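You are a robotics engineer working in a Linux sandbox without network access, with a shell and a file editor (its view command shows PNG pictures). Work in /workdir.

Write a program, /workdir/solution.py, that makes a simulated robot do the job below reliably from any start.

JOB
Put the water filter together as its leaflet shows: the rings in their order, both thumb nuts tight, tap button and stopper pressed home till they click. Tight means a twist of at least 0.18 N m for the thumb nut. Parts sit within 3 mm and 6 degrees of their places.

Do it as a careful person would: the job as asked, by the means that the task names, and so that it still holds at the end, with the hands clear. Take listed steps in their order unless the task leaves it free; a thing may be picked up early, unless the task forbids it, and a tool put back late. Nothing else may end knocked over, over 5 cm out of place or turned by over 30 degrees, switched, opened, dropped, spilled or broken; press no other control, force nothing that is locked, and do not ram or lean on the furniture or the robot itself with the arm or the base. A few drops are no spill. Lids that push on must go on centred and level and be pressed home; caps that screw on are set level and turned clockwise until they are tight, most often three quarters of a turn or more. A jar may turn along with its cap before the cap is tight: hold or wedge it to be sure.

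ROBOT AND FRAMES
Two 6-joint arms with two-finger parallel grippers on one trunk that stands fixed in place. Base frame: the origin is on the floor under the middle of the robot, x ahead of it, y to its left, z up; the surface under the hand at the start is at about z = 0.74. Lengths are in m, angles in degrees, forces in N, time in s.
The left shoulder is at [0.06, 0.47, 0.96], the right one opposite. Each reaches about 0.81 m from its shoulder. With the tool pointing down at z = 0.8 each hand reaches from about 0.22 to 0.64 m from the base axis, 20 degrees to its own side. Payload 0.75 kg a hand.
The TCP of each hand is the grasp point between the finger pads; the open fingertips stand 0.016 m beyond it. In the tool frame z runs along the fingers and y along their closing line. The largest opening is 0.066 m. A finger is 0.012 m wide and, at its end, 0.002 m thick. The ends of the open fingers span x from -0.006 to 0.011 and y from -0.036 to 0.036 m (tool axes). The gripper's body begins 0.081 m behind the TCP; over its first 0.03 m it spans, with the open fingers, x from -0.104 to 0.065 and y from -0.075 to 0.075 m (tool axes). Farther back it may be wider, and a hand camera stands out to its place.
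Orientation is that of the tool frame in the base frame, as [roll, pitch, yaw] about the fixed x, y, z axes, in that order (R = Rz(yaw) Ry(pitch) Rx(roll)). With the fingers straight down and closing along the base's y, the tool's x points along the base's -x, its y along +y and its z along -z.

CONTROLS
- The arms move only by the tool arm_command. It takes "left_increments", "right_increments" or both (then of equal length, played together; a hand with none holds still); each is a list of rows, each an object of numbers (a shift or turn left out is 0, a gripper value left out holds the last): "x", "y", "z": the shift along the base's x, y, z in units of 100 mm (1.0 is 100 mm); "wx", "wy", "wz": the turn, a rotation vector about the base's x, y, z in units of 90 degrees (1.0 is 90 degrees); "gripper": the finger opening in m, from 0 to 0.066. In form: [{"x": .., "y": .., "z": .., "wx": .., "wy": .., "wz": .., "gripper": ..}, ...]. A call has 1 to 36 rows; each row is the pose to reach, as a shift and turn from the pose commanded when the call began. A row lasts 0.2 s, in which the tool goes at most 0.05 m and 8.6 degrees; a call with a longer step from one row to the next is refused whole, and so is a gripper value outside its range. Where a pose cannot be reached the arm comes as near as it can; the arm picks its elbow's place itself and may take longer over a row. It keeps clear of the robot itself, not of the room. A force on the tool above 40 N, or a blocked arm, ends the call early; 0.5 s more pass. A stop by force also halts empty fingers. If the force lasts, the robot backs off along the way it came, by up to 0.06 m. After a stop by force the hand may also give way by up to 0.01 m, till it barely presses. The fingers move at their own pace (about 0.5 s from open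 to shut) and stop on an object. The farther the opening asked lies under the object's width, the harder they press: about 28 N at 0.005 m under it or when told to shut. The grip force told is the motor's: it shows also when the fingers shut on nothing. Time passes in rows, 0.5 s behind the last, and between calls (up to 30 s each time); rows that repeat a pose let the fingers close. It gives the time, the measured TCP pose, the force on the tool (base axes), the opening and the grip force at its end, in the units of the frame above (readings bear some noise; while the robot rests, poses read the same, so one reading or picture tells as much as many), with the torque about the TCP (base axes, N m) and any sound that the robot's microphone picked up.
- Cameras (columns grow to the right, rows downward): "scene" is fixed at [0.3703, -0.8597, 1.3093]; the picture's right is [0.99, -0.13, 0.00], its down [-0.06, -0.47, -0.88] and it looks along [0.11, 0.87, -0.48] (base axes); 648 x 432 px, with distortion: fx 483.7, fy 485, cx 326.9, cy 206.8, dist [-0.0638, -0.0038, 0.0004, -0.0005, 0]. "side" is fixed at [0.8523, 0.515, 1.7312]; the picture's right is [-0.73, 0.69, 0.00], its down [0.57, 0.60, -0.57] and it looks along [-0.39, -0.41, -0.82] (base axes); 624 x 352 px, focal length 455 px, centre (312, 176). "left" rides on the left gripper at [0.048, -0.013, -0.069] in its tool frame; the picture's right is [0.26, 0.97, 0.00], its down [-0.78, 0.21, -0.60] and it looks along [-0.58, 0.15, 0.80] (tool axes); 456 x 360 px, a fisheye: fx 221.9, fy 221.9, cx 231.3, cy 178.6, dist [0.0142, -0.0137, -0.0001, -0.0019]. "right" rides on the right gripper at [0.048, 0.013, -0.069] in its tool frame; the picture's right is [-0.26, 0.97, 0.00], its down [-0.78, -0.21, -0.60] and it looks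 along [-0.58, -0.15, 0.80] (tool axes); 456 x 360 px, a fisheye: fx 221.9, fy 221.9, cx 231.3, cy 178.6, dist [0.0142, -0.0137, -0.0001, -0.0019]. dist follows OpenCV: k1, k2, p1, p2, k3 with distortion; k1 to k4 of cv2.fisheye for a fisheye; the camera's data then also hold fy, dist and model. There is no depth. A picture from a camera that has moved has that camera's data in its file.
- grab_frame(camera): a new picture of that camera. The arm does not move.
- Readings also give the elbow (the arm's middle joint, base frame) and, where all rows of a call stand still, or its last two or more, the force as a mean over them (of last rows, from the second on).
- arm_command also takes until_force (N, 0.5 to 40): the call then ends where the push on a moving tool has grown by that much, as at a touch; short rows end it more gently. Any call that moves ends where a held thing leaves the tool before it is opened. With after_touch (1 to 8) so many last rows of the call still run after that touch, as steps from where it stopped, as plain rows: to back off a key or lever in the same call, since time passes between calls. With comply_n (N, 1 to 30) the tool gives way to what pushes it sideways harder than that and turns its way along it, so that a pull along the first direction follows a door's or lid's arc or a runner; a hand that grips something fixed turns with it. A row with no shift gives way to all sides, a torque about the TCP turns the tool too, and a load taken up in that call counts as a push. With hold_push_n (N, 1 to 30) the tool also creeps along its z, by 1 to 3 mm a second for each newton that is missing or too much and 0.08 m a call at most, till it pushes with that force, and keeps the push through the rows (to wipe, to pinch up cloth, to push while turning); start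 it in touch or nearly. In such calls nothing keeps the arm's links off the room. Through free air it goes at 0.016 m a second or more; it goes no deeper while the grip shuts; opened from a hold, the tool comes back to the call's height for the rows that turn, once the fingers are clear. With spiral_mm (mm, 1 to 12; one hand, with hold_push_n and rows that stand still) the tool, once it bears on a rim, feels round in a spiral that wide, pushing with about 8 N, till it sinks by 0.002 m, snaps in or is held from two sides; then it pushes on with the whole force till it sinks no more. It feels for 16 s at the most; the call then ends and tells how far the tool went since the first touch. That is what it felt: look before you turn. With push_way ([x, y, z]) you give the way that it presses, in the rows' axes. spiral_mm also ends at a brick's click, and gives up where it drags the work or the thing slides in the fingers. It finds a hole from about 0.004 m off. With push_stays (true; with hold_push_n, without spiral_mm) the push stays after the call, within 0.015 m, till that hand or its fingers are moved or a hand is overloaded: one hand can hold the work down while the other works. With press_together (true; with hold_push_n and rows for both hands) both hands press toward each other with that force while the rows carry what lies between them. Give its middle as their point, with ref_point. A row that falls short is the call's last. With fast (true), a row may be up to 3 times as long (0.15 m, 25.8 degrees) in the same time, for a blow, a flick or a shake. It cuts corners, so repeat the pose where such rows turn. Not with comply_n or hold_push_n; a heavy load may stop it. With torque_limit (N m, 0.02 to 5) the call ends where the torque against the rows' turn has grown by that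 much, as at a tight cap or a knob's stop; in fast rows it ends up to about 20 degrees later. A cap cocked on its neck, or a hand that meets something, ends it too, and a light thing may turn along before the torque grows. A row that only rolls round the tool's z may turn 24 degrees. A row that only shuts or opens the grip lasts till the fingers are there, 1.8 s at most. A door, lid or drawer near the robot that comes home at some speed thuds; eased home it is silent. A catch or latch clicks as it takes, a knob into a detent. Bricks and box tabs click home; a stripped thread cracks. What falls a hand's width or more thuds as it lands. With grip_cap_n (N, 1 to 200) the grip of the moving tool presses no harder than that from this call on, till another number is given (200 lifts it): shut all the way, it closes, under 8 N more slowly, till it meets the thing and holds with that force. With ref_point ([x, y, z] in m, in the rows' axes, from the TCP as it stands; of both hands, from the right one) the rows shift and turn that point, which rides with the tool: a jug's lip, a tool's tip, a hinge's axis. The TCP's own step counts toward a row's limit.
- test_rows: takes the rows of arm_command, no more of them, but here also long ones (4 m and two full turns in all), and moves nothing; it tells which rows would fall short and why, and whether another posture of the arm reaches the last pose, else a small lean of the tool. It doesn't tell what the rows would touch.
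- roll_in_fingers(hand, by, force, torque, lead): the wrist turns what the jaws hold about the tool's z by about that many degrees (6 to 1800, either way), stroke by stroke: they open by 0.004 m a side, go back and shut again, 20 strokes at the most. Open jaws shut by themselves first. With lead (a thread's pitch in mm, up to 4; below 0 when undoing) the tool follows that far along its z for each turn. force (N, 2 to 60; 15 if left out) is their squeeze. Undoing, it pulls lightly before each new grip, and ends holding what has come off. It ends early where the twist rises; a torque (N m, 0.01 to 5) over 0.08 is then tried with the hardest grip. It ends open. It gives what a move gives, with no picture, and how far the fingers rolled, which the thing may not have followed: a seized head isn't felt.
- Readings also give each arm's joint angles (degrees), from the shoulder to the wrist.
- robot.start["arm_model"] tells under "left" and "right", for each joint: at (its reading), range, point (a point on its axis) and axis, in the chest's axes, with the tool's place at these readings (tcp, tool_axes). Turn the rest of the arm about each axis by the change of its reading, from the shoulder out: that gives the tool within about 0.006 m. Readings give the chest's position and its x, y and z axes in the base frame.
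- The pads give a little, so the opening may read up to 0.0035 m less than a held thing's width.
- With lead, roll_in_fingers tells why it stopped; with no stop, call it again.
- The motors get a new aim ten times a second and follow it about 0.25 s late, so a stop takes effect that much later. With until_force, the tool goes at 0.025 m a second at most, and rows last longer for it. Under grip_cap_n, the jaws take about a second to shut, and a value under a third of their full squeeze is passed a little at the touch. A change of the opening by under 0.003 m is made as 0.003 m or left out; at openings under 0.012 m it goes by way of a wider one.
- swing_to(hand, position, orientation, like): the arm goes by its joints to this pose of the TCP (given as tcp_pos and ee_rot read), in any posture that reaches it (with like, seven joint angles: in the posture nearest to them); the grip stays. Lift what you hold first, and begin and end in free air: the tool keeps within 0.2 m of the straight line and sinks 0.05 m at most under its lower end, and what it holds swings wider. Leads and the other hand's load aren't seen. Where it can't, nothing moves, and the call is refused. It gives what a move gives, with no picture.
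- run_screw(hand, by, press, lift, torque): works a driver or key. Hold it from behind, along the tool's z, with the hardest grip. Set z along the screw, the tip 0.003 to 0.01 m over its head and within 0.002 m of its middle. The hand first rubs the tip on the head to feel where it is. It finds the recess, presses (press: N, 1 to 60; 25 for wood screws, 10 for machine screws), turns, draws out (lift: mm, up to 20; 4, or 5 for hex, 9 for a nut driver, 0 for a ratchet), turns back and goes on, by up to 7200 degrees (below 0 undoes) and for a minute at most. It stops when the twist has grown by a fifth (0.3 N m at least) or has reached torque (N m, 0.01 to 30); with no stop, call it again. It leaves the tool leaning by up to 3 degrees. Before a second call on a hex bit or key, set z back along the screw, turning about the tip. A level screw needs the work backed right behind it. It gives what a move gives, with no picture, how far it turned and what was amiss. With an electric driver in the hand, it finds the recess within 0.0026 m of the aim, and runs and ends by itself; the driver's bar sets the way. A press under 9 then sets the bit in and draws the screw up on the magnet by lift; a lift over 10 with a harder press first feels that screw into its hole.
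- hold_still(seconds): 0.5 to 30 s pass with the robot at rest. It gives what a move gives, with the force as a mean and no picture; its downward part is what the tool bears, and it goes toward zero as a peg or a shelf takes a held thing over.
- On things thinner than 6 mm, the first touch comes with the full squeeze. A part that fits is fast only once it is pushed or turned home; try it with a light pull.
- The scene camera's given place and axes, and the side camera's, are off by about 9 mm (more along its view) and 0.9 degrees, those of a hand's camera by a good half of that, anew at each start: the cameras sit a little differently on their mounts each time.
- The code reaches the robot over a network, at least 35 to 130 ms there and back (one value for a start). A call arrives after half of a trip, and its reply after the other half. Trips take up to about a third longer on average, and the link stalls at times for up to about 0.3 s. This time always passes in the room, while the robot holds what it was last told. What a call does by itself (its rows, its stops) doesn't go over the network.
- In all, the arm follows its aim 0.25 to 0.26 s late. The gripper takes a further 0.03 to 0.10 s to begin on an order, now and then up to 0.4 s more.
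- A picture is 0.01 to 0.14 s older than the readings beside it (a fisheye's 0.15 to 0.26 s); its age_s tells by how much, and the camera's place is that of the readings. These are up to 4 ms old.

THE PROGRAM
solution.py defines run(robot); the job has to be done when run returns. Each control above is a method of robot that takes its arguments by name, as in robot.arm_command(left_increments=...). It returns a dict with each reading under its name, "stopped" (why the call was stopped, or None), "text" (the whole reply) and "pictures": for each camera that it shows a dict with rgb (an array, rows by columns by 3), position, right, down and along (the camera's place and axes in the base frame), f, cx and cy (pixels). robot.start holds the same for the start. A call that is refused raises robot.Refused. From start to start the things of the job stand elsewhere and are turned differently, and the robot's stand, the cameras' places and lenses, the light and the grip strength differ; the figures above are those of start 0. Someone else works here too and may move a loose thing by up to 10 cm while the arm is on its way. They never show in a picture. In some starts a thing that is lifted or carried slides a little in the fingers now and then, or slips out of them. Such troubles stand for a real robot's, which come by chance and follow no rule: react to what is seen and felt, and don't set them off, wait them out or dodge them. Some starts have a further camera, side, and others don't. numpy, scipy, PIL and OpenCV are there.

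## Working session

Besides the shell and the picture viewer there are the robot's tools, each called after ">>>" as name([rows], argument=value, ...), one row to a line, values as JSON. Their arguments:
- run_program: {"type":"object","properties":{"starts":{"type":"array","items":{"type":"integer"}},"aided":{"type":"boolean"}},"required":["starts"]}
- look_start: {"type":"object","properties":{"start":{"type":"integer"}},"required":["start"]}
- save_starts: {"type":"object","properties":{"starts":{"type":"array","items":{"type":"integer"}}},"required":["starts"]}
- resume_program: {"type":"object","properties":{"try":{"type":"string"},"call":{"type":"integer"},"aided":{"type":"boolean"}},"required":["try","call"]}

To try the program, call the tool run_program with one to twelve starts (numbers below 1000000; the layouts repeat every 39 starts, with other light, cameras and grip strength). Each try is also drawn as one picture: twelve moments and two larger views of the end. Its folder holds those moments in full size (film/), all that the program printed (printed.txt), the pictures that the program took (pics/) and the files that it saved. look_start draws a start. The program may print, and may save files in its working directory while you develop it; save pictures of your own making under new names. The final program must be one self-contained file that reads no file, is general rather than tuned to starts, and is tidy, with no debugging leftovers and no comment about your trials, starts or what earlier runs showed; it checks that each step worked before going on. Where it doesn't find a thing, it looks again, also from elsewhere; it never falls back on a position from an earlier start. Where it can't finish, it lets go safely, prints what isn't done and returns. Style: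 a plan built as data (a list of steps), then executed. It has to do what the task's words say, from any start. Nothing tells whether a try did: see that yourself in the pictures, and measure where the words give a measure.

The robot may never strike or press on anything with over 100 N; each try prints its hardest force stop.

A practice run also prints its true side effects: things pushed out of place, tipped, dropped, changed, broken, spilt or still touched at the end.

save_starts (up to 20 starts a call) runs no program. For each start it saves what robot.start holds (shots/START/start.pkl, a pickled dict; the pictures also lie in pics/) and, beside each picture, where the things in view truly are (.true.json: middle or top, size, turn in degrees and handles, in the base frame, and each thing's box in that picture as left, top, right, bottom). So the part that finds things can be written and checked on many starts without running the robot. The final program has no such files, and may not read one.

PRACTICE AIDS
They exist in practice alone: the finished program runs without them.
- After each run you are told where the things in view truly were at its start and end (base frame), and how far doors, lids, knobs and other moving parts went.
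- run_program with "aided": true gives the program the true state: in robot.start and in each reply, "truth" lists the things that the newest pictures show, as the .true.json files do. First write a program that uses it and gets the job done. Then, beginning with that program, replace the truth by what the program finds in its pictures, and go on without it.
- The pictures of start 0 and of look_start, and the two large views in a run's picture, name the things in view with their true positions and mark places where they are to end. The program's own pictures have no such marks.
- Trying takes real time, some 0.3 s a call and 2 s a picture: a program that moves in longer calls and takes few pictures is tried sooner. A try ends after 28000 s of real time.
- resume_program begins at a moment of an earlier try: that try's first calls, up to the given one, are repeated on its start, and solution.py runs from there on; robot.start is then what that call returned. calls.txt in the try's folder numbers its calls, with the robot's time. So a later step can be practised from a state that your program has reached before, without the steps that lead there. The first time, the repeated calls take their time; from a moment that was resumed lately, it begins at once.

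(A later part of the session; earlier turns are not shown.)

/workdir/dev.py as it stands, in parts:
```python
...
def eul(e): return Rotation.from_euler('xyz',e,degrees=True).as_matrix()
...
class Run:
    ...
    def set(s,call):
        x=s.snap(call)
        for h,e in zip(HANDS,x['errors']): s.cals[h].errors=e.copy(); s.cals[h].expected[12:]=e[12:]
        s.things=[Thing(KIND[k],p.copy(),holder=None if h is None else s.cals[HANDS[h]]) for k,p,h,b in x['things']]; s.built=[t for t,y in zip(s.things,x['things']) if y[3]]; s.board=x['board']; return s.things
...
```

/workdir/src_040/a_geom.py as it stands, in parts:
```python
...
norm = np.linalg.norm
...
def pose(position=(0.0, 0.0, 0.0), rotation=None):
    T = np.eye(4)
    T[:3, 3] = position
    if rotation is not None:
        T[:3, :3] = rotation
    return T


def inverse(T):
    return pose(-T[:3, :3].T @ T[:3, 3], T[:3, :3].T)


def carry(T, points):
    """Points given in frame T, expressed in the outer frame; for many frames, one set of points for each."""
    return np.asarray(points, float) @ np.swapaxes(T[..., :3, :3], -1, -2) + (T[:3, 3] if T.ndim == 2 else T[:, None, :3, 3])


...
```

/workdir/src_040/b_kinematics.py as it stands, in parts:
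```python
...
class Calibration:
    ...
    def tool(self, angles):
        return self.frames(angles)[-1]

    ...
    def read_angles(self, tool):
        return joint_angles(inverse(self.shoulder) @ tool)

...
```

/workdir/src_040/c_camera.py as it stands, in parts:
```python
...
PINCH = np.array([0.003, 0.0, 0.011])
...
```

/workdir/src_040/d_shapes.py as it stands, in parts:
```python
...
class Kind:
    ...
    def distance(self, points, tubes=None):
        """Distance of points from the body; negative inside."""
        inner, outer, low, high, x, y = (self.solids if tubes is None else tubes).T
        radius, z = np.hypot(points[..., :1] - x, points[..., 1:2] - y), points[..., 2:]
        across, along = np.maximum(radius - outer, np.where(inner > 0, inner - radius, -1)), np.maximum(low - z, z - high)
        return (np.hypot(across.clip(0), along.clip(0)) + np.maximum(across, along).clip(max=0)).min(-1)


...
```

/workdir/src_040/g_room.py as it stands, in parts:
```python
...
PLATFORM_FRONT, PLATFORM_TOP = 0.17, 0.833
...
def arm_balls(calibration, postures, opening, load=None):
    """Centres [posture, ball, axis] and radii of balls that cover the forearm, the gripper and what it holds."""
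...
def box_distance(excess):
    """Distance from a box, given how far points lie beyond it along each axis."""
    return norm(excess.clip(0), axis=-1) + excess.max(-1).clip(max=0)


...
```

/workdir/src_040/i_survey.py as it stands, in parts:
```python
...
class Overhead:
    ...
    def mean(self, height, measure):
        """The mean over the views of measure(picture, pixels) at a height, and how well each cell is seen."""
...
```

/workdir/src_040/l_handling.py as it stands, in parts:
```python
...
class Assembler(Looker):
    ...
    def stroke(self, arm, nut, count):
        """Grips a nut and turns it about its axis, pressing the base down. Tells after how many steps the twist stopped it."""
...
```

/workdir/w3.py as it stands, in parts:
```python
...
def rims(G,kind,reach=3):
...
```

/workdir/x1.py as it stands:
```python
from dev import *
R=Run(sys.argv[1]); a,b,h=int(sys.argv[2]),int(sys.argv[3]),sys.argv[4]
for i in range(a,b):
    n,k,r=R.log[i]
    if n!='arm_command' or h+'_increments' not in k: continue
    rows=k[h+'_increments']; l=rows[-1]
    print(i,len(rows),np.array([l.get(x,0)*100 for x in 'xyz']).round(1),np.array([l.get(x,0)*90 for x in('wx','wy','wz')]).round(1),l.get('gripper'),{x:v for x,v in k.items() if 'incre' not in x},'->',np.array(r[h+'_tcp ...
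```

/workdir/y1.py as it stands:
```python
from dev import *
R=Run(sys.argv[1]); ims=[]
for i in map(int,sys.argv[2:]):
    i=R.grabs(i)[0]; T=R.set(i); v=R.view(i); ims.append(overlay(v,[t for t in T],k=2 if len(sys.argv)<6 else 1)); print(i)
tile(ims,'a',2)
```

View /workdir/v/a.png

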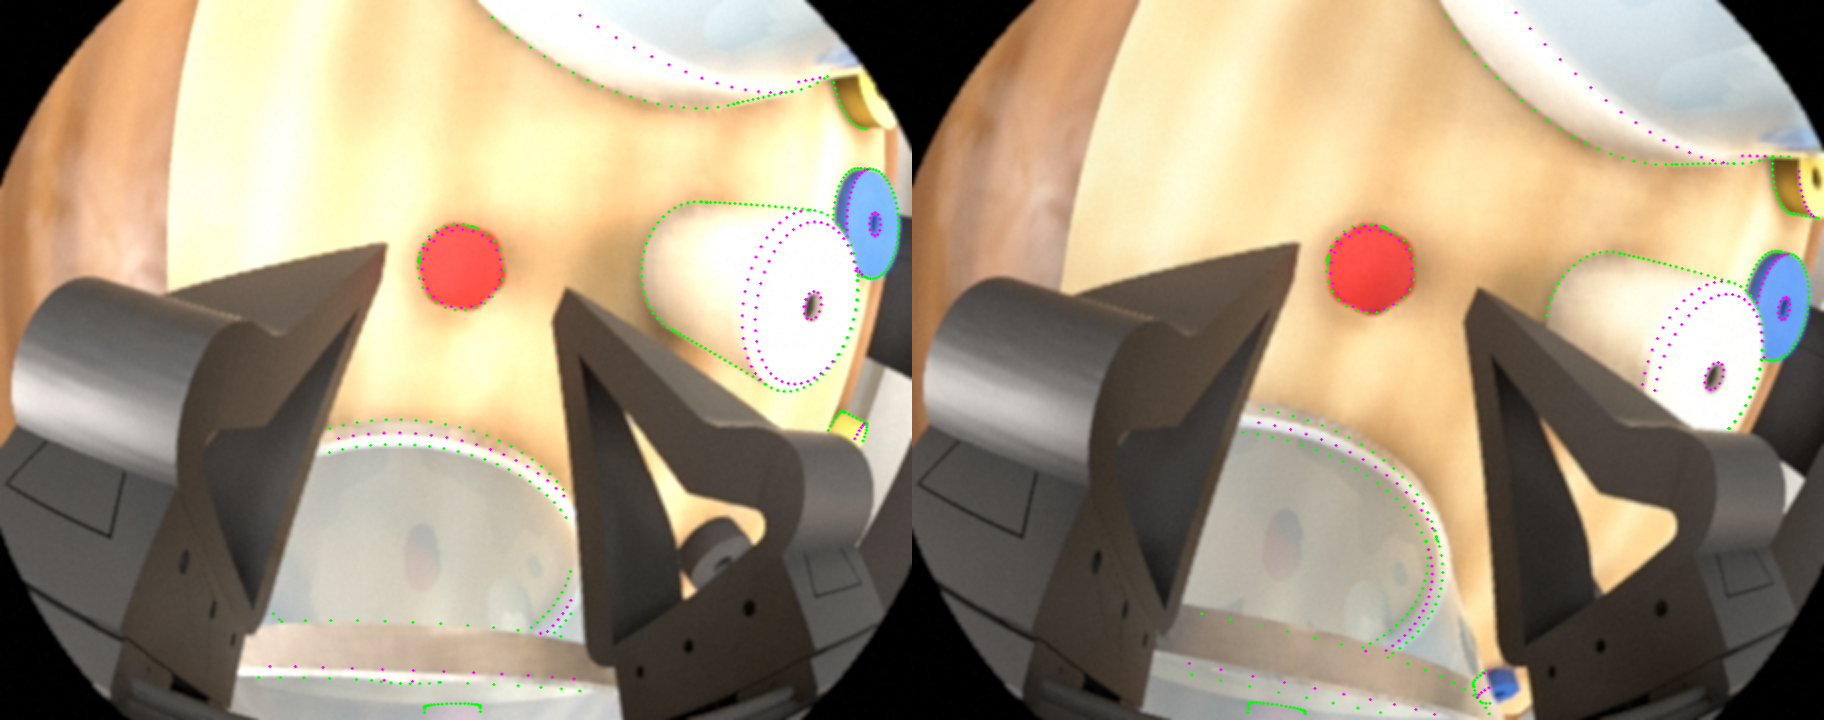

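```bash
cd /workdir; cat > y2.py <<'E'
from dev import *
R=Run(sys.argv[1]); h=sys.argv[2]
for i in map(int,sys.argv[3:]):
    T=R.set(i); r=R.log[i][2]; c=R.cals[h]; a=c.read_angles(pose(r[h+'_tcp_pos'],eul(r[h+'_ee_rot']))); tool=c.tool(a); op=r[h+'_opening']
    P,rr=arm_balls(c,a[None],op); print('call',i,'op',op,'F',r[h+'_force'],'M',r[h+'_moment'])
    for t in T:
        if t.holder: continue
        d=t.kind.distance(carry(inverse(t.pose),P[0]))-rr; j=d.argmin()
        if d[j]<0.02:
            print(' ',t.kind.name,round(d[j]*1e3,1),j,(carry(inverse(tool),P[0][j])*1e3).round(),rr[j].round(4))
            Q=carry(inverse(tool)@t.pose,t.kind.rims[:,:3]); top=t.kind.rims[:,2]>t.kind.top-1e-3; Q=Q[top&(norm(t.kind.rims[:,:2],axis=1)>t.kind.radius-0.001)]
            dd=norm(Q[:,None]-carry(inverse(tool),P[0])[None],axis=2).min(1); print('    rim',(Q[dd<0.016][::2]*1e3).round().astype(int).tolist())
    print('  ground',((P[0][:,2]-rr).min()*1e3).round(1))
E
python y2.py runs/040_start6 left 147 180 213 247 283 319; grep -n "" runs/040_start13/out.txt | grep -B8 -A1 "in the way" | cut -c1-170
```

```text
call 147 op 0.042 F [4.0, -2.8, 6.8] M [0.39, -0.16, 0.05]
  upper tank 2.6 50 [-28.  30. -70.] 0.0043
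    rim [[-34, 44, -87], [-30, 28, -85]]
  tap button 7.4 0 [-2. 21. 16.] 0.0
    rim []
  ground 770.2
call 180 op 0.042 F [-2.7, 2.7, 6.3] M [0.25, 0.14, 0.02]
  upper tank 2.9 50 [-28.  30. -70.] 0.0043
    rim [[-33, 38, -86]]
  tap button 8.2 58 [ -2. -21.  16.] 0.0
    rim []
  ground 769.7
call 213 op 0.042 F [-3.9, 1.5, 6.4] M [0.21, 0.12, 0.06]
  upper tank 0.9 108 [-28. -30. -70.] 0.0043
    rim [[-28, -25, -85], [-29, -36, -85], [-32, -47, -86]]
  tap button 8.1 58 [ -2. -21.  16.] 0.0
    rim []
  ground 769.2
call 247 op 0.042 F [0.1, 0.5, 6.5] M [0.3, 0.12, -0.06]
  upper tank 3.4 50 [-28.  30. -70.] 0.0043
    rim []
  tap button 7.7 0 [-2. 21. 16.] 0.0
    rim []
  ground 768.3
call 283 op 0.042 F [-4.6, 6.0, 6.6] M [0.07, -0.25, -0.03]
  upper tank 2.6 50 [-28.  30. -70.] 0.0043
    rim [[-32, 38, -88]]
  tap button 8.0 58 [ -2. -21.  16.] 0.0
    rim []
  ground 767.7
call 319 op 0.042 F [3.0, -2.4, 7.0] M [0.22, -0.2, 0.12]
  upper tank 4.0 50 [-28.  30. -70.] 0.0043
    rim []
  tap button 7.0 0 [-2. 21. 16.] 0.0
    rim []
  ground 767.1
72:  =check  1 miss[0.1 0.5 0. ] a0.90 true[-0.1, 1.6, -0.7]t0 
73:fit [307 619s] fit a mineral ring 39
74:  search [307 619s] 
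75:  rec 0.8174 mineral ring[221.3, -462.6, 755.6]t21
76:  =inspect mineral ring[221.3, -462.6, 755.6]t21 from mineral ring[220.9, -462.5, 756.5]t21 true[1.7, 1.6, 0.4]t21 
77:  =plan_move right lean19 c1.7 ->FINAL  
78:  pick [312 634s] mineral ring[221.3, -462.6, 755.6]t21 right lean19 c1.7 ->FINAL
79:    =close_in 0.0233 aside[ 3.1 -6.3] 
80:    XX pick Trouble something is in the way to the mineral ring
81:recover [322 649s] 
--
83:  =measure_base  True [403.5 -19.9] 177.6 a0.63 
84:fit [339 700s] fit a mineral ring 39
85:  search [339 700s] 
86:  rec 0.8548 mineral ring[221.6, -463.2, 755.8]t21
87:  =inspect mineral ring[221.6, -463.2, 755.8]t21 from mineral ring[221.3, -462.6, 755.6]t21 true[1.4, 2.2, 0.2]t21 
88:  =plan_move right lean19 c1.6 ->FINAL  
89:  pick [343 708s] mineral ring[221.6, -463.2, 755.8]t21 right lean19 c1.6 ->FINAL
90:    =close_in 0.02139 aside[ 1.9 -5. ] 
91:    XX pick Trouble something is in the way to the mineral ring
92:recover [356 724s] 
```

```bash
cd /workdir; python x1.py runs/040_start13 312 323 right | cut -c1-220 | sed 's/{.*}//'; python y2.py runs/040_start13 right 321 355; grep -n "" runs/040_start13/out.txt | sed -n 92,104p | cut -c1-150; python - <<'E'
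import sys; sys.argv=['x']
exec(open('/workdir/dev.py').read())
R=Run('/workdir/runs/040_start13')
for i in (321,355):
  T=R.set(i); r=R.log[i][2]; c=R.cals['right']; a=c.read_angles(pose(r['right_tcp_pos'],eul(r['right_ee_rot']))); tool=c.tool(a); print(tool,np.degrees(a))
  P,rr=arm_balls(c,a[None],0.056); P=P[0]
  d=box_distance(P[:,::2]-[PLATFORM_FRONT,PLATFORM_TOP])-rr
  for j in np.argsort(d)[:3]: print('plat',(d[j]*1e3).round(1),(P[j]*1e3).round(),(carry(inverse(tool),P[j])*1e3).round(),rr[j])
  sh=c.shoulder[:3,3]; d=box_distance(np.stack([norm(P[:,:2]-sh[:2],axis=-1)-0.075,P[:,2]-sh[2]-0.04],-1))-rr
  for j in np.argsort(d)[:3]: print('foot',(d[j]*1e3).round(1),(P[j]*1e3).round(),(carry(inverse(tool),P[j])*1e3).round(),rr[j])
E
python y1.py runs/040_start13 313 344; ls runs/040_start13/film
```

```text
312 28 [-31.4  22.1  14.9] [ -52.9   77.3 -122.5] 0.056  -> [ 234.4 -473.7  811. ] F [1.0, -1.9, 3.3] M [0.02, 0.12, 0.19] 55.7 
314 7 [ -4.6   5.5 -23.5] [-0.2  0.1  0.1] None  -> [ 231.8 -471.   792.4] F [1.1, -1.2, 4.5] M [-0.01, 0.15, -0.02] 55.7 
315 1 [ 0.  -0.8  0. ] [ 0.   0.  -0.3] None  -> [ 231.7 -470.9  792.3] F [1.8, -1.1, 4.0] M [0.02, 0.16, -0.02] 55.7 
316 2 [-1.   0.4  0.3] [0.1 0.3 0. ] None  -> [ 231.6 -470.9  792.1] F [2.0, -0.5, 5.1] M [0.0, 0.18, -0.03] 55.7 
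317 2 [-0.9  0.4  0.3] [0.1 0.3 0. ] None  -> [ 230.3 -470.2  791.3] F [1.2, -0.7, 4.7] M [0.08, 0.15, -0.03] 55.7 
318 2 [0. 0. 0.] [0. 0. 0.] None  -> [ 230.2 -470.1  791.2] F [0.1, -1.6, 4.1] M [0.06, 0.12, -0.06] 55.7 
319 2 [0. 0. 0.] [0. 0. 0.] None  -> [ 230.1 -470.1  791.2] F [0.4, -0.9, 4.1] M [0.06, 0.11, -0.04] 55.7 
320 2 [0. 0. 0.] [0. 0. 0.] None  -> [ 229.9 -470.   791.2] F [0.5, -1.7, 3.8] M [0.07, 0.09, -0.08] 55.7 
321 2 [0. 0. 0.] [0. 0. 0.] None  -> [ 229.8 -470.   791.1] F [0.8, -1.3, 3.6] M [0.05, 0.08, -0.08] 55.7 
322 2 [ 3.5 -1.3  0.3] [-0.2 -1.1 -0.1] None  -> [ 231.  -470.5  790.6] F [0.0, -1.3, -0.4] M [0.1, 0.11, 0.09] 55.7 
call 321 op 0.0557 F [0.8, -1.3, 3.6] M [0.05, 0.08, -0.08]
  mineral ring 13.3 2 [ 8. 28. 16.] 0.0
    rim [[14, -18, 25], [8, -20, 27], [2, -20, 29], [4, 20, 28], [10, 19, 26]]
  ground 765.3
call 355 op 0.0557 F [0.6, 0.1, 3.6] M [0.07, 0.07, -0.02]
  mineral ring 10.5 2 [ 8. 28. 16.] 0.0
    rim [[14, -16, 23], [8, -18, 25], [2, -18, 27], [-5, 19, 28], [1, 21, 26], [7, 21, 25], [13, 20, 23]]
  ground 763.9
92:recover [356 724s] 
93:find_base_again [359 728s] 
94:  =measure_base  True [403.5 -20.1] 177.8 a0.63 
95:fit [374 774s] fit a mineral ring 39
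96:  search [374 774s] 
97:  rec 0.8301 mineral ring[221.2, -462.3, 755.7]t21
98:  =inspect mineral ring[221.2, -462.3, 755.7]t21 from mineral ring[221.6, -463.2, 755.8]t21 true[1.8, 1.3, 0.3]t21 
99:  =plan_move right lean28 c0.6 ->FINAL  
100:  pick [379 788s] mineral ring[221.2, -462.3, 755.7]t21 right lean28 c0.6 ->FINAL
101:    =close_in 0.0007916 aside[-0.7 -0.4] 
102:    =see_in_hand  [ 0.5  0.1 11.7] ax[41.9 -0. ] a0.77 op38.9 
103:  =see_in_hand  [ 0.5  0.1 11.8] ax[41.9 -0. ] a0.75 op38.9 
104:  =base_stands  True a0.54 
[[ 0.85  0.46 -0.26  0.22]
 [ 0.51 -0.83  0.21 -0.47]
 [-0.12 -0.31 -0.94  0.79]
 [ 0.    0.    0.    1.  ]] [-13.96   6.84 148.37  17.58  42.76 127.14]
plat 21.6 [ 194. -449.  837.] [-18. -50. -30.] 0.0023000000000000004
plat 23.9 [ 191. -449.  850.] [-23. -55. -42.] 0.0029000000000000002
plat 24.8 [ 197. -448.  823.] [-14. -45. -18.] 0.0017000000000000001
foot 33.0 [ 173. -539.  916.] [ -92.   -9. -119.] 0.024
foot 48.1 [ 181. -554.  911.] [ -92.    9. -119.] 0.024
foot 52.2 [ 190. -454.  864.] [-28. -55. -56.] 0.0036000000000000003
[[ 0.85  0.46 -0.26  0.22]
 [ 0.51 -0.83  0.21 -0.47]
 [-0.12 -0.32 -0.94  0.79]
 [ 0.    0.    0.    1.  ]] [-13.76   7.18 148.49  17.89  42.52 127.04]
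plat 20.7 [ 193. -447.  835.] [-18. -50. -30.] 0.0023000000000000004
plat 22.6 [ 190. -448.  849.] [-23. -55. -42.] 0.0029000000000000002
plat 24.1 [ 196. -447.  822.] [-14. -45. -18.] 0.0017000000000000001
foot 32.1 [ 172. -538.  915.] [ -92.   -9. -119.] 0.024
foot 47.1 [ 180. -553.  909.] [ -92.    9. -119.] 0.024
foot 51.8 [ 189. -453.  863.] [-28. -55. -56.] 0.0036000000000000003
313
344
00_0s.png
01_56s.png
02_138s.png
03_243s.png
04_393s.png
05_599s.png
06_969s.png
07_1192s.png
08_1471s.png
09_1820s.png
10_2245s.png
11_2704s.png
```

View /workdir/v/a.png

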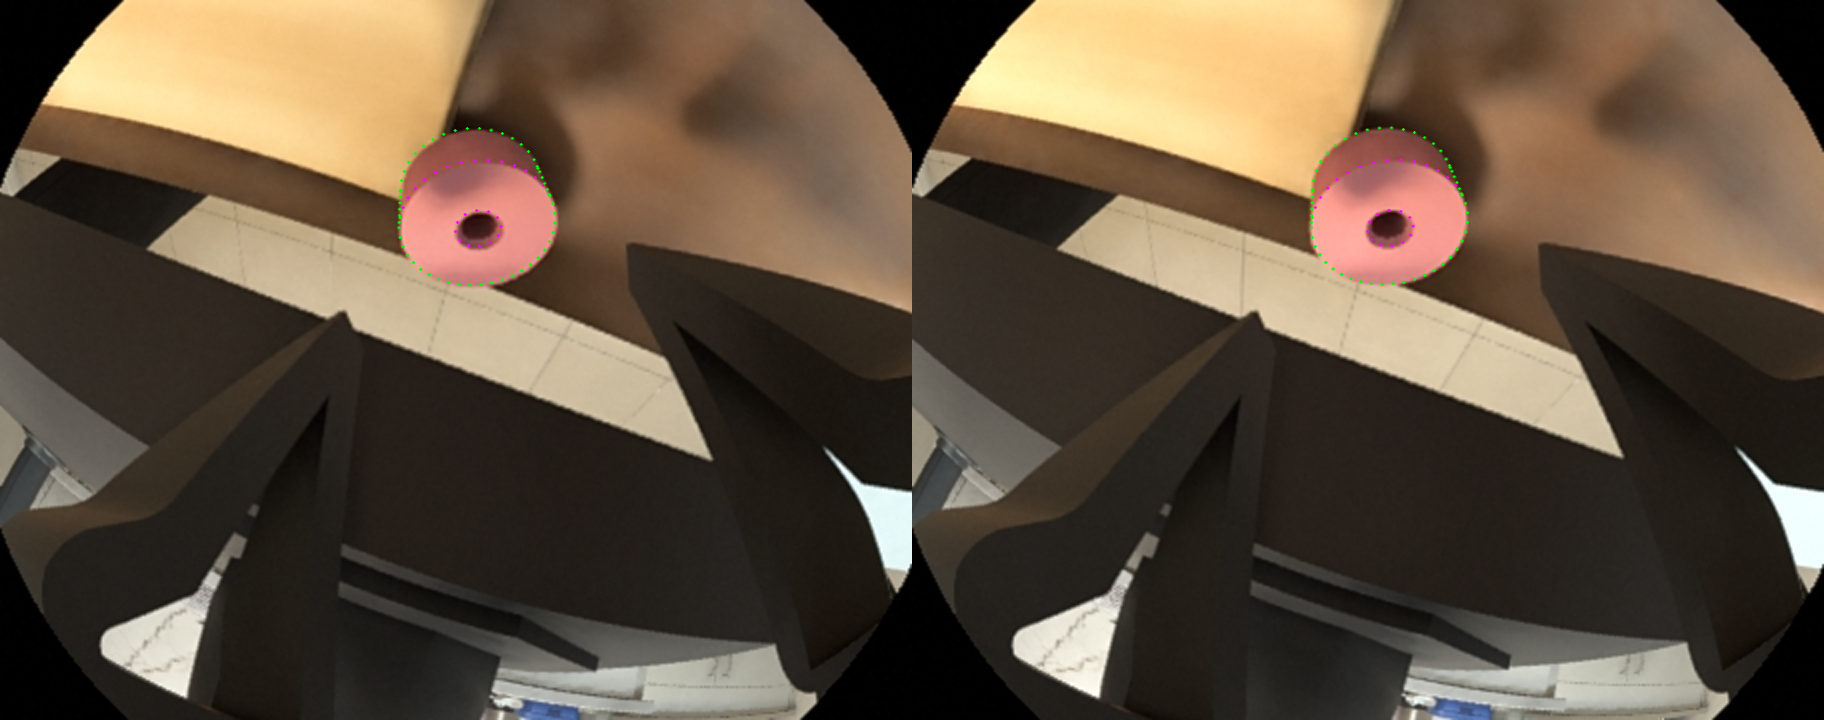

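```bash
cd /workdir; cat src/b_*.py; grep -n "" runs/040_start28/out.txt | awk '/tighten/{f=1} f' | head -50 | cut -c1-190
```

```text
# ---------------------------------------------------------------- arm kinematics

UPPER_ARM = np.array([0.0596, 0.0, 0.3])
FOREARM, WRIST_TO_TCP = 0.3, 0.1997
LINKS = np.array([[0, 0, 0], [0, 0, 0], UPPER_ARM, [0, 0, 0], [0, 0, FOREARM], [0, 0, 0]], float)
JOINT_AXES = (2, 1, 1, 2, 1, 2)
LEEWAY = rad(7)


def joint_frames(angles):
    """The frames after each joint and that of the tool, from the shoulder; for one posture or many."""
    angles = np.asarray(angles, float)
    frames, T = [], np.eye(4)
    for joint, axis in enumerate(JOINT_AXES):
        a, b = (axis + 1) % 3, (axis + 2) % 3
        step = np.tile(pose(LINKS[joint]), angles.shape[:-1] + (1, 1))
        step[..., a, a] = step[..., b, b] = np.cos(angles[..., joint])
        step[..., b, a] = np.sin(angles[..., joint])
        step[..., a, b] = -step[..., b, a]
        T = T @ step
        frames.append(T)
    return frames + [T @ pose(WRIST_TO_TCP * UP)]


def jacobian(angles):
    """Shift and turn of the tool, in the shoulder's axes, for each joint's turn."""
    *frames, tool = joint_frames(angles)
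    axes = np.array([T[:3, axis] for T, axis in zip(frames, JOINT_AXES)])
    origins = np.array([T[:3, 3] for T in frames])
    return np.hstack([np.cross(axes, tool[:3, 3] - origins), axes]).T


def joint_angles(T):
    """The posture (elbow up, wrist bent forward) for tool poses from the shoulder; NaN beyond reach."""
    wrist = T[..., :3, 3] - WRIST_TO_TCP * T[..., :3, 2]
    upper, crank = norm(UPPER_ARM), math.atan2(UPPER_ARM[0], UPPER_ARM[2])
    bend = ((wrist ** 2).sum(-1) - upper ** 2 - FOREARM ** 2) / (2 * upper * FOREARM)
    bend = np.arccos(np.where(abs(bend) < 1.01, bend.clip(-1, 1), np.nan))
    lean = (np.arctan2(np.hypot(wrist[..., 0], wrist[..., 1]), wrist[..., 2])
            - np.arctan2(FOREARM * np.sin(bend), upper + FOREARM * np.cos(bend)))
    arm = [np.arctan2(wrist[..., 1], wrist[..., 0]), lean - crank, bend + crank]
    forearm = joint_frames(np.stack(arm + [np.zeros_like(bend)] * 3, -1))[2]
    M = np.swapaxes(forearm[..., :3, :3], -1, -2) @ T[..., :3, :3]
    return np.stack(arm + [np.arctan2(M[..., 1, 2], M[..., 0, 2]), np.arccos(np.clip(M[..., 2, 2], -1, 1)),
                           np.arctan2(M[..., 2, 1], -M[..., 2, 0])], -1)


def comfort(angles):
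    """How far postures stay from the joints' ends, a stretched elbow and a straight wrist; below 0 they are barred."""
    low, high = np.radians([[-120, -95, 21, -150, 14, -168], [120, 69.5, 168, 150, 122, 168]])
    return np.nan_to_num(np.minimum(angles - low, high - angles).min(-1), nan=-1.0)


class Calibration:
    """How an arm truly stands for its readings: joint offsets, then shoulder and camera mount errors."""

    def __init__(self, shoulder, mount):
        self.shoulder, self.read_mount = pose(shoulder), mount
        self.errors, self.expected = np.zeros(18), np.zeros(18)
        self.spread = np.repeat([0.015, 0.05, 0.003, 0.007, 4e-4, 0.002], 3)

    def root(self):
        return nudged(self.shoulder, self.errors[6:12])

    def mount(self):
        return nudged(self.read_mount, self.errors[12:])

    def frames(self, angles):
        root = self.root()
        return [root @ T for T in joint_frames(angles + self.errors[:6])]

    def tool(self, angles):
        return self.frames(angles)[-1]

    def angles(self, tool):
        return joint_angles(inverse(self.root()) @ tool) - self.errors[:6]

    def read_tool(self, angles):
        return self.shoulder @ joint_frames(angles)[-1]

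    def read_angles(self, tool):
        return joint_angles(inverse(self.shoulder) @ tool)

    def camera_slopes(self, angles):
        """Derivative of the camera's pose, as a step in its own axes, by the errors."""
        true = angles + self.errors[:6]
        tool, mount = joint_frames(true)[-1], self.mount()
        joints = adjoint(inverse(mount)) @ np.kron(np.eye(2), tool[:3, :3].T) @ jacobian(true)
        return np.hstack([joints, adjoint(inverse(tool @ mount)), np.eye(6)])


237:tighten [826 1408s] tighten a thumb nut 39
238:  =plan_stroke right  200deg lean6 
239:  =close_in -0.0006598 aside[-0.5  1.2] 
240:  =stroke   48/49 [470.4 -91.5 972.9] a0.76 off[ 2.3  2.8 -1.4] M0.09 true[0.472, -0.085, 0.971] yaw117.0 
241:  =stroke   49/49 [472.7 -91.6 973.8] a0.72 off[ 6.4 -5.1 -6.1] M0.11 true[0.472, -0.087, 0.971] yaw-73.0 
242:  XX tighten Trouble the right arm cannot go that way
243:recover [852 1471s] 
244:find_base_again [855 1475s] 
245:  =measure_base  True [475.3 -60.5] 176.8 a0.30 
246:tighten [870 1527s] tighten a thumb nut 39
247:  =plan_stroke right  200deg lean6 
248:  =close_in -0.0008454 aside[0.1 0.2] 
249:  =stroke   48/49 [475.3 -98.7 972.2] a0.42 off[ 1.  -1.6  3.7] M0.09 true[0.476, -0.093, 0.97] yaw95.0 
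250:  =stroke   49/49 [ 478.  -102.4  972.5] a0.24 off[-1.  -4.1 -3.7] M0.06 true[0.477, -0.097, 0.969] yaw-99.0 
251:  =stroke   49/49 [ 479.2 -102.2  972.6] a0.76 off[ 2.3 -1.1 -6.7] M0.08 true[0.477, -0.098, 0.969] yaw59.0 
252:  =stroke   49/49 [ 484.2 -104.1  972.1] a0.17 off[  4.7  -9.8 -10. ] M0.14 true[0.481, -0.101, 0.968] yaw-98.0 
253:  XX tighten Trouble the right arm cannot go that way
254:recover [911 1632s] 
255:find_base_again [914 1636s] 
256:  =measure_base  False [475.3 -60.5] 176.8 a0.16 
257:  =measure_base  True [487.1 -73.7] 176.2 a0.52 
258:  =measure_base  True [487.3 -73.8] 176.4 a0.41 
259:tighten [993 1834s] tighten a thumb nut 39
260:  =plan_stroke right  200deg lean6 
261:  =close_in -0.001334 aside[-0.3  1. ] 
262:  =stroke   49/49 [ 486.  -112.6  970.1] a0.33 off[ 2.   0.7 -3.1] M0.11 true[0.487, -0.106, 0.968] yaw59.0 
263:  =stroke   49/49 [ 486.9 -111.5  968.6] a0.74 off[ 1.5  0.3 -2.2] M0.11 true[0.488, -0.106, 0.967] yaw-134.0 
264:  =stroke   49/49 [ 487.9 -111.5  968.2] a0.33 off[ 1.3  0.3 -5.3] M0.15 true[0.488, -0.106, 0.966] yaw28.0 
265:  =stroke   49/49 [ 488.8 -111.5  968.5] a0.71 off[ 2.3 -0.7  1.9] M0.09 true[0.489, -0.106, 0.966] yaw-68.0 
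266:  =stroke   49/49 [ 493.7 -113.9  967.8] a0.25 off[ 2.  -7.2 -5.7] M0.19 true[0.493, -0.11, 0.965] yaw161.0 
267:  XX tighten Trouble the right arm cannot go that way
268:recover [1038 1961s] 
269:find_base_again [1041 1965s] 
270:  =measure_base  True [492.2 -79.2] 177.0 a0.32 
271:tighten [1055 2009s] tighten a thumb nut 39
272:  =plan_stroke right  208deg lean6 
273:  =close_in 0.0008854 aside[-0.1  0.1] 
274:  =stroke   51/51 [ 492.4 -117.   967. ] a0.75 off[ 1.2 -0.7 -4.1] M0.07 true[0.494, -0.109, 0.965] yaw-33.0 
275:  !! 1075 None stopped in row 20 (right hand): the torque grew by the amount asked; the commanded pose is now the measured one
276:  =stroke   18/51 [ 494.1 -117.5  967.4] a0.33 off[-0.6 -3.6 -5.9] M-0.2 true[0.493, -0.112, 0.964] yaw127.0 
277:  !! 1080 None stopped in row 10 (right hand): the torque grew by the amount asked; the commanded pose is now the measured one
278:  =stroke   7/51 [ 497.4 -118.9  966.5] a0.24 off[-4.7  0.3 -1.3] M-0.65 true[0.497, -0.114, 0.964] yaw51.0 
279:  find_base_again [1085 2078s] 
280:    =measure_base  True [495.8 -83.9] 176.6 a0.42 
281:  =check  1 miss[1.6 2.2 0. ] a0.71 true[2.0, 6.6, -0.1]t0 
282:tighten [1099 2121s] tighten a thumb nut -39
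283:  =plan_stroke right  120deg lean30 
284:  =close_in -4.016e-05 aside[-1.4  0.6] 
285:  =stroke   29/29 [499.3 -44.2 972. ] a0.71 off[-1.1  1.3 -8.4] M0.25 true[0.501, -0.036, 0.971] yaw-114.0 
286:  =stroke   29/29 [499.2 -44.4 971.9] a0.31 off[ 1.1  0.8 -3.8] M0.13 true[0.501, -0.036, 0.971] yaw132.0 
```

```bash
cd /workdir; cat > y3.py <<'E'
from dev import *
R=Run(sys.argv[1]); a,b,h=int(sys.argv[2]),int(sys.argv[3]),sys.argv[4]; R.set(a); c=R.cals[h]
for i in range(a,b):
    n,k,r=R.log[i]
    if n=='grab_frame':
        print(i,'grab',[(o['centre'],o['yaw']) for o in r.get('truth',[]) if o['name']=='thumb nut' ]); continue
    if h+'_increments' not in k: continue
    rows=k[h+'_increments']; l=rows[-1]; q=c.read_angles(pose(r[h+'_tcp_pos'],eul(r[h+'_ee_rot'])))
    print(i,len(rows),'pinch',(carry(c.tool(q),PINCH)*1e3).round(1),'q',np.degrees(q).round(0),'F',r[h+'_force'],'M',r[h+'_moment'][2],round(r[h+'_opening']*1e3,1),(r['stopped'] or '')[:20])
E
python y3.py runs/040_start28 834 852 right;  python y3.py runs/040_start28 895 911 right
```

```text
834 1 pinch [469.4 -92.8 976.5] q [43. 40. 42.  2. 89.  4.] F [18.4, 16.7, 4.4] M 0.03 38.5 
835 1 pinch [469.3 -92.8 976.4] q [43. 40. 42.  2. 89.  4.] F [6.7, 4.1, -0.2] M 0.06 38.5 
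836 1 pinch [469. -91. 974.] q [43. 40. 43.  2. 88.  5.] F [17.5, 15.3, 4.4] M 0.05 38.5 
837 1 pinch [468.8 -91.  972.1] q [43. 40. 44.  3. 87.  4.] F [17.1, 16.4, 4.2] M 0.03 38.5 
838 15 pinch [469.5 -94.2 972.3] q [ 41.  49.  26.   8. 102. -96.] F [-16.2, -14.1, -5.6] M -0.14 38.5 
839 3 pinch [471.4 -92.2 972.4] q [ 41.  50.  25.   8. 102. -96.] F [12.3, 10.8, 7.3] M -0.12 26.2 
840 grab [([0.475, -0.007, 0.971], -114.0), ([0.472, -0.085, 0.971], 117.0)]
841 26 pinch [468.3 -93.7 970.5] q [43. 41. 43.  1. 88.  1.] F [-10.5, -10.6, 1.8] M 0.06 26.2 
842 26 pinch [472.3 -89.7 973.1] q [ 45.  54.  18.  -4. 106.  97.] F [-7.5, -7.1, 4.3] M 0.09 26.2 
843 2 pinch [473.  -89.3 974.5] q [ 45.  55.  14.  -4. 108.  97.] F [-1.7, -1.1, -1.7] M -0.1 26.2 
844 3 pinch [472.6 -88.7 971.6] q [ 45.  55.  16.  -4. 107.  97.] F [7.0, 7.2, 1.2] M 0.0 38.5 
845 27 pinch [471.8 -91.2 973. ] q [ 41.  53.  19.   8. 106. -96.] F [-11.2, -8.5, -4.7] M -0.12 38.8 
846 3 pinch [471.8 -90.5 968.9] q [ 41.  53.  20.   8. 105. -96.] F [-12.0, -10.9, -2.6] M -0.12 27.6 
847 grab [([0.476, -0.009, 0.971], -115.0), ([0.472, -0.087, 0.971], -73.0)]
848 27 pinch [475.3 -96.4 965.8] q [42. 42. 42.  2. 88.  4.] F [0.8, -0.7, 7.9] M 0.1 27.6 
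849 26 pinch [478.4 -95.5 966.7] q [ 44.  53.  21.  -4. 104. 100.] F [6.0, 4.1, 10.7] M 0.11 27.3 
850 2 pinch [479.  -96.8 967.3] q [ 44.  53.  20.  -4. 105. 100.] F [10.1, 9.3, 5.0] M -0.15 27.3 
851 3 pinch [479.1 -96.6 967.7] q [ 44.  53.  21.  -4. 105. 100.] F [-4.8, -4.7, -4.7] M 0.07 38.1 
895 2 pinch [ 477.  -106.1  970.4] q [ 43.  49.  28.  -4. 102.  99.] F [13.8, 14.1, 6.6] M -0.03 26.6 
896 3 pinch [ 477.  -106.4  968.8] q [ 43.  49.  28.  -4. 102.  99.] F [-7.9, -7.2, -5.4] M -0.03 38.5 
897 27 pinch [ 477.9 -103.8  973.5] q [ 40.  52.  22.   8. 105. -97.] F [-11.8, -10.3, -3.8] M -0.12 38.5 
898 3 pinch [ 479.8 -102.2  975.1] q [ 40.  53.  19.   8. 106. -97.] F [-9.8, -9.7, 0.2] M 0.09 28.0 
899 grab [([0.486, -0.02, 0.972], -118.0), ([0.477, -0.098, 0.969], 59.0)]
900 27 pinch [ 478.1 -107.1  971.2] q [41. 41. 42.  2. 90.  2.] F [-0.5, -2.5, 6.9] M 0.1 28.0 
901 26 pinch [ 480.9 -104.   971.7] q [ 43.  51.  23.  -4. 104.  99.] F [-3.9, -5.1, 1.9] M 0.08 27.6 
902 2 pinch [ 480.6 -104.2  971.9] q [ 43.  51.  23.  -4. 104.  99.] F [-12.7, -12.4, -9.2] M -0.07 27.6 
903 3 pinch [ 481.6 -103.2  965.9] q [ 43.  51.  24.  -4. 103.  99.] F [16.4, 15.7, 3.9] M 0.0 38.5 
904 27 pinch [ 482.  -102.1  974.3] q [ 39.  54.  16.   8. 108. -97.] F [-8.2, -6.4, -4.1] M -0.18 38.8 
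905 3 pinch [ 482.3 -102.2  968.2] q [ 39.  55.  17.   8. 107. -97.] F [10.8, 8.0, 2.3] M -0.01 27.6 
906 grab [([0.49, -0.023, 0.971], -118.0), ([0.481, -0.101, 0.968], -98.0)]
907 27 pinch [ 488.1 -109.8  963.9] q [40. 42. 41.  2. 89.  2.] F [4.3, -0.6, 8.2] M 0.13 26.6 
908 26 pinch [ 488.7 -113.3  964.3] q [ 42.  51.  26.  -4. 102.  99.] F [-12.2, -14.5, -0.5] M 0.14 26.2 
909 2 pinch [ 488.5 -113.7  964.4] q [ 42.  50.  27.  -4. 102.  99.] F [13.6, 12.2, 4.1] M 0.01 26.2 
910 3 pinch [ 488.9 -113.9  962.1] q [ 42.  50.  28.  -4. 101.  99.] F [17.7, 15.6, 4.9] M -0.02 38.5 
```

```bash
cd /workdir; cat > y4.py <<'E'
from dev import *
import re
for d in sorted(sum((glob.glob(f'runs/{a}*') for a in sys.argv[1:]),[])):
    R=Run(d); txt=open(d+'/out.txt').read()
    for m in re.finditer(r'tighten \[(\d+) \d+s\] tighten a thumb nut (\S+)\n\s+=plan_stroke (\w+)\s+(\d+)deg lean(\d+)(.*?)(?=\n\S)',txt,re.S):
        a,h=int(m[1]),m[3]; nxt=re.match(r'\n\w+ \[(\d+)',txt[m.end():]); b=int(nxt[1]) if nxt else len(R.log); R.set(a); c=R.cals[h]
        Q=[np.degrees(c.read_angles(pose(r[h+'_tcp_pos'],eul(r[h+'_ee_rot'])))) for n,k,r in R.log[a:b] if 'torque_limit' in k]
        tr=np.array([eval(x) for x in re.findall(r'=stroke.*true(\[.*?\])',m[6])]); off=np.array([list(map(float,x.split())) for x in re.findall(r'off\[(.*?)\]',m[6])])
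        if len(tr): print(d[5:],m[2],h,m[4],'lean',m[5],'n',len(tr),'elbow',np.min(Q,0)[2].round(),np.max(Q,0)[2].round(),'sh',np.max(Q,0)[1].round(),'moved',((tr[-1]-tr[0])[:2]*1e3).round(),'before tight',((tr[max(len(tr)-4,0)]-tr[0])[:2]*1e3).round(),'off',norm(off[:,:2],axis=1).mean().round(1),off[:,2].mean().round(1))
E
python y4.py 040 039
```

```text
039_start0 39 left 196 lean 6 n 13 elbow 21.0 45.0 sh 52.0 moved [ 0. -1.] before tight [ 0. -1.] off 1.5 0.5
039_start0 -39 left 240 lean 0 n 11 elbow 58.0 63.0 sh 32.0 moved [-3.  4.] before tight [-2.  3.] off 1.1 3.4
039_start20 39 right 128 lean 42 n 20 elbow 30.0 77.0 sh 52.0 moved [ 0. -4.] before tight [ 1. -3.] off 1.0 1.3
039_start20 -39 right 96 lean 48 n 27 elbow 28.0 67.0 sh 55.0 moved [-5.  2.] before tight [-5.  3.] off 1.2 1.4
040_start12 39 right 148 lean 12 n 17 elbow 24.0 50.0 sh 51.0 moved [0. 0.] before tight [1. 1.] off 1.0 0.5
040_start12 -39 left 148 lean 24 n 17 elbow 30.0 67.0 sh 49.0 moved [0. 1.] before tight [0. 1.] off 1.1 2.2
040_start13 39 right 240 lean 0 n 11 elbow 44.0 50.0 sh 40.0 moved [-1. -4.] before tight [ 0. -2.] off 3.2 2.8
040_start13 -39 left 144 lean 12 n 18 elbow 22.0 51.0 sh 52.0 moved [-1.  2.] before tight [-1.  2.] off 1.8 0.6
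040_start2 39 right 116 lean 48 n 23 elbow 24.0 77.0 sh 57.0 moved [-3. -8.] before tight [-1. -4.] off 1.4 -0.1
040_start2 -39 left 120 lean 30 n 21 elbow 28.0 64.0 sh 51.0 moved [0. 2.] before tight [0. 2.] off 1.5 2.7
040_start24 39 right 240 lean 0 n 11 elbow 47.0 53.0 sh 38.0 moved [-1. -3.] before tight [-1. -2.] off 0.9 2.8
040_start24 -39 right 144 lean 24 n 18 elbow 27.0 66.0 sh 51.0 moved [0. 1.] before tight [0. 1.] off 1.2 1.9
040_start26 39 right 228 lean 6 n 12 elbow 22.0 48.0 sh 52.0 moved [-1. -1.] before tight [ 0. -1.] off 1.6 -0.2
040_start26 -39 right 128 lean 30 n 20 elbow 33.0 67.0 sh 49.0 moved [0. 0.] before tight [-1. -1.] off 1.6 0.9
040_start28 39 right 200 lean 6 n 2 elbow 18.0 43.0 sh 54.0 moved [ 0. -2.] before tight [0. 0.] off 5.9 -3.8
040_start28 39 right 200 lean 6 n 4 elbow 21.0 43.0 sh 52.0 moved [ 5. -8.] before tight [0. 0.] off 4.9 -4.2
040_start28 39 right 200 lean 6 n 5 elbow 19.0 44.0 sh 53.0 moved [ 6. -4.] before tight [1. 0.] off 3.0 -2.9
040_start28 39 right 208 lean 6 n 3 elbow 21.0 42.0 sh 53.0 moved [ 3. -5.] before tight [0. 0.] off 3.2 -3.8
040_start28 -39 right 120 lean 30 n 21 elbow 26.0 64.0 sh 52.0 moved [-2.  2.] before tight [-2.  1.] off 1.4 2.6
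040_start29 39 right 140 lean 18 n 19 elbow 27.0 58.0 sh 50.0 moved [-1. -3.] before tight [-1. -3.] off 1.3 2.2
040_start29 -39 left 124 lean 42 n 20 elbow 34.0 77.0 sh 50.0 moved [-1.  3.] before tight [-1.  3.] off 1.1 2.0
040_start3 39 right 216 lean 6 n 13 elbow 15.0 47.0 sh 55.0 moved [2. 0.] before tight [1. 0.] off 1.5 3.3
040_start3 -39 left 124 lean 24 n 21 elbow 22.0 61.0 sh 54.0 moved [2. 9.] before tight [2. 8.] off 1.5 -0.3
040_start5 39 right 108 lean 48 n 24 elbow 31.0 74.0 sh 54.0 moved [ 2. -8.] before tight [ 1. -6.] off 1.6 0.7
040_start5 -39 left 68 lean 48 n 37 elbow 28.0 57.0 sh 56.0 moved [-2. 12.] before tight [-2. 12.] off 1.2 0.9
040_start6 39 right 240 lean 0 n 11 elbow 60.0 64.0 sh 30.0 moved [-1. -4.] before tight [-2. -3.] off 1.3 2.0
040_start6 -39 right 236 lean 6 n 11 elbow 26.0 47.0 sh 50.0 moved [0. 0.] before tight [0. 0.] off 1.5 0.5
040_start7 39 right 72 lean 48 n 34 elbow 30.0 60.0 sh 55.0 moved [ -2. -16.] before tight [ -2. -14.] off 0.9 0.5
040_start7 -39 left 84 lean 48 n 29 elbow 27.0 63.0 sh 56.0 moved [-3. 11.] before tight [-3. 10.] off 1.1 0.2
040_start9 39 left 88 lean 48 n 29 elbow 30.0 65.0 sh 54.0 moved [-5.  2.] before tight [-6.  1.] off 1.4 0.2
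040_start9 -39 left 120 lean 42 n 21 elbow 32.0 75.0 sh 51.0 moved [-1.  2.] before tight [-1.  1.] off 1.9 2.1
```

```bash
cd /workdir; for s in 3 7; do awk '/^fit.*tap button/{f=1} /^press/{exit} f' runs/040_start$s/out.txt | cut -c1-150 | grep -v "search\|rec " ; done; cat src/j_*.py
```

```text
fit [72 190s] fit the tap button 0
  =inspect tap button[574.4, 107.0, 756.2]t35 from tap button[574.7, 106.2, 754.5]t29  
  =plan_move left lean25 c1.5 ->FINAL  
  pick [77 234s] tap button[574.4, 107.0, 756.2]t35 left lean25 c1.5 ->FINAL
    =close_in -0.0009459 aside[-0.8  0.2] 
    =see_in_hand  [2.5 0.  9.8] ax[-60.   0.] a0.62 op26.7 
  =see_in_hand  [2.7 0.  9.6] ax[-60.   0.] a0.70 op26.7 
  =base_stands  True a0.52 
  line_up [92 263s] left fit the tap button 0
    =close_in 0.0002343 aside[0. 0.] 
    =see_in_hand  [2.6 0.  9.7] ax[-60.   0.] a0.71 op26.7 
  =lower 0.01017  
  =see_in_hand  [2.6 0.  9.7] ax[-60.   0.] a0.71 op26.7 
  =base_stands  True a0.48 
  line_up [109 282s] left fit the tap button 0
    =close_in 0.0007013 aside[-0.3 -0.4] 
    =see_in_hand  [2.6 0.  9.8] ax[-60.   0.] a0.73 op26.7 
  =lower 0.008902  
  =see_in_hand  [2.6 0.  9.8] ax[-60.   0.] a0.71 op26.7 
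  find_base_again [124 299s] 
    =measure_base  True [441.6 -30.3] -178.8 a0.52 
  line_up [136 334s] left fit the tap button 0
    =close_in -0.000645 aside[0.2 2.2] 
    =see_in_hand  [2.8 0.  9.6] ax[-60.   0.] a0.70 op26.7 
    =close_in -0.0004481 aside[-0.5  0.9] 
    =see_in_hand  [2.8 0.  9.6] ax[-60.   0.] a0.74 op26.7 
    =close_in 0.000104 aside[0.1 1.7] 
    =see_in_hand  [2.8 0.  9.6] ax[-60.   0.] a0.75 op26.7 
    =close_in -0.0002179 aside[-0.2  1.7] 
    =see_in_hand  [2.8 0.  9.5] ax[-60.   0.] a0.75 op26.7 
    =close_in -0.0006141 aside[-0.1 -1.1] 
    =see_in_hand  [2.8 0.  9.5] ax[-60.   0.] a0.75 op26.7 
    =close_in 0.0008524 aside[ 0. -0.] 
    =see_in_hand  [2.8 0.  9.5] ax[-60.   0.] a0.75 op26.7 
  =lower 0.008203  
  =see_in_hand  [2.7 0.  9.6] ax[-60.   0.] a0.75 op26.7 
  line_up [201 418s] left fit the tap button 0
    =close_in 0.0008441 aside[0.2 1.2] 
    =see_in_hand  [2.8 0.  9.5] ax[-60.   0.] a0.75 op26.7 
    =close_in 0.0007076 aside[-0.4  0.3] 
    =see_in_hand  [2.7 0.  9.6] ax[-60.   0.] a0.75 op26.7 
  =lower 0.01144  
  =see_in_hand  [2.7 0.  9.6] ax[-60.   0.] a0.74 op26.7 
  line_up [225 445s] left fit the tap button 0
    =close_in 0.0009208 aside[-0.   0.2] 
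    =see_in_hand  [2.7 0.  9.7] ax[-60.   0.] a0.75 op26.7 
  !! 234 snap None
  =lower -0.0005043  
  =check  1 miss[-1.6 -0.5  0. ] a0.77  
fit [69 174s] fit the tap button 0
  =inspect tap button[552.7, 182.0, 760.6]t0 from tap button[552.4, 181.7, 760.5]t0  
  =plan_move left lean42 c1.4 ->FINAL  
  pick [75 214s] tap button[552.7, 182.0, 760.6]t0 left lean42 c1.4 ->FINAL
    =close_in 4.672e-05 aside[ 0.3 -0.3] 
    =see_in_hand  [ 3.3  0.  10.6] ax[-41.7  -0. ] a0.65 op26.6 
  =see_in_hand  [ 3.2  0.  10.8] ax[-41.7  -0. ] a0.68 op26.6 
  =base_stands  True a0.49 
  line_up [92 242s] left fit the tap button 0
    =close_in -0.00325 aside[-0.2  2.6] 
    =see_in_hand  [ 3.3  0.  10.7] ax[-41.7  -0. ] a0.68 op26.6 
    =close_in 0.0001459 aside[ 0.4 -0.2] 
    =see_in_hand  [ 3.3  0.  10.6] ax[-41.7  -0. ] a0.69 op26.6 
  =lower 0.01135  
  =see_in_hand  [ 3.2  0.  10.7] ax[-41.7  -0. ] a0.69 op26.6 
  =base_stands  True a0.49 
  line_up [119 269s] left fit the tap button 0
    =close_in 0.0005016 aside[-0.1 -0.3] 
    =see_in_hand  [ 3.3  0.  10.6] ax[-41.7  -0. ] a0.69 op26.6 
  =lower 0.009298  
  =see_in_hand  [ 3.2  0.  10.8] ax[-41.7  -0. ] a0.69 op26.6 
  find_base_again [135 286s] 
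    =measure_base  True [588.6  13.4] -175.1 a0.57 
  line_up [147 321s] left fit the tap button 0
    =close_in -0.002132 aside[-0.1  1.6] 
    =see_in_hand  [ 3.4  0.  10.6] ax[-41.7  -0. ] a0.68 op26.6 
    =close_in 0.000596 aside[-0.4  0.3] 
    =see_in_hand  [ 3.3  0.  10.6] ax[-41.7  -0. ] a0.67 op26.6 
  =lower 0.009643  
  =see_in_hand  [ 3.3  0.  10.6] ax[-41.7  -0. ] a0.69 op26.6 
  line_up [173 363s] left fit the tap button 0
    =close_in 0.0004698 aside[-0.3 -0.2] 
    =see_in_hand  [ 3.3  0.  10.6] ax[-41.7  -0. ] a0.69 op26.6 
  =lower 0.01254  
  =see_in_hand  [ 3.3  0.  10.6] ax[-41.7  -0. ] a0.69 op26.6 
  line_up [189 380s] left fit the tap button 0
    =close_in 0.0003747 aside[-0.3 -0.6] 
    =see_in_hand  [ 3.3  0.  10.6] ax[-41.7  -0. ] a0.69 op26.6 
    =close_in -0.0001337 aside[-0.4  1.3] 
    =see_in_hand  [ 3.3  0.  10.6] ax[-41.7  -0. ] a0.69 op26.6 
    =close_in -0.001628 aside[0.5 1.4] 
    =see_in_hand  [ 3.3  0.  10.6] ax[-41.7  -0. ] a0.69 op26.6 
    =close_in 0.0006818 aside[-0.7 -0.1] 
    =see_in_hand  [ 3.3  0.  10.6] ax[-41.7  -0. ] a0.69 op26.6 
  =lower 0.001405  
  =check  1 miss[0.2 0.1 0. ] a0.65  
# ---------------------------------------------------------------- the plan


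@dataclass(frozen=True)
class Step:
    """What to do with a part, and where its middle then lies on its support (mm).

    A fitted part drops so many mm to its place and slides the last of these, starting at most so many degrees askew.
    A pressed part may get so many N."""
    action: str
    kind: Kind
    place: tuple
    drop: float = 0.0
    slide: float = 0.0
    askew: float = 2.5
    force: float = 0.0
    support: Kind = BASE

    @property
    def slot(self):
        return self.kind, self.place[1]

    def __str__(self):
        return f"{self.action} a {self.kind.name}" if self.kind.count > 1 else f"{self.action} the {self.kind.name}"


def on_both_rods(action, kind, height, *details):
    return [Step(action, kind, (0, y, height), *details) for y in (39, -39)]


PLAN = [
    Step("fit", BUTTON, (116.1, 0, 71.5), 46, 12.5),
    Step("press", BUTTON, (116.1, 0, 70), force=16),
    *on_both_rods("fit", SEAT, 137.9, 119, 86),
    *on_both_rods("fit", MINERAL, 151.4, 110, 77),
    *on_both_rods("fit", CARBON, 169.4, 92, 59),
    *on_both_rods("fit", SAND, 187.4, 74, 41),
    *on_both_rods("fit", CANDLE, 173.4, 95, 54, 0.9),
    *on_both_rods("fit", NUT, 219, 41, 8),
    *on_both_rods("tighten", NUT, 212),
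    Step("fit", TANK, (0, 0, 185.9), 110, 9.5),
    Step("fit", LID, (0, 0, 61.6), 42, 9, support=TANK),
    Step("fit", STOPPER, (0, 0, 21), 43, 10, support=LID),
    Step("press", STOPPER, (0, 0, 19), force=40, support=LID),
]
```

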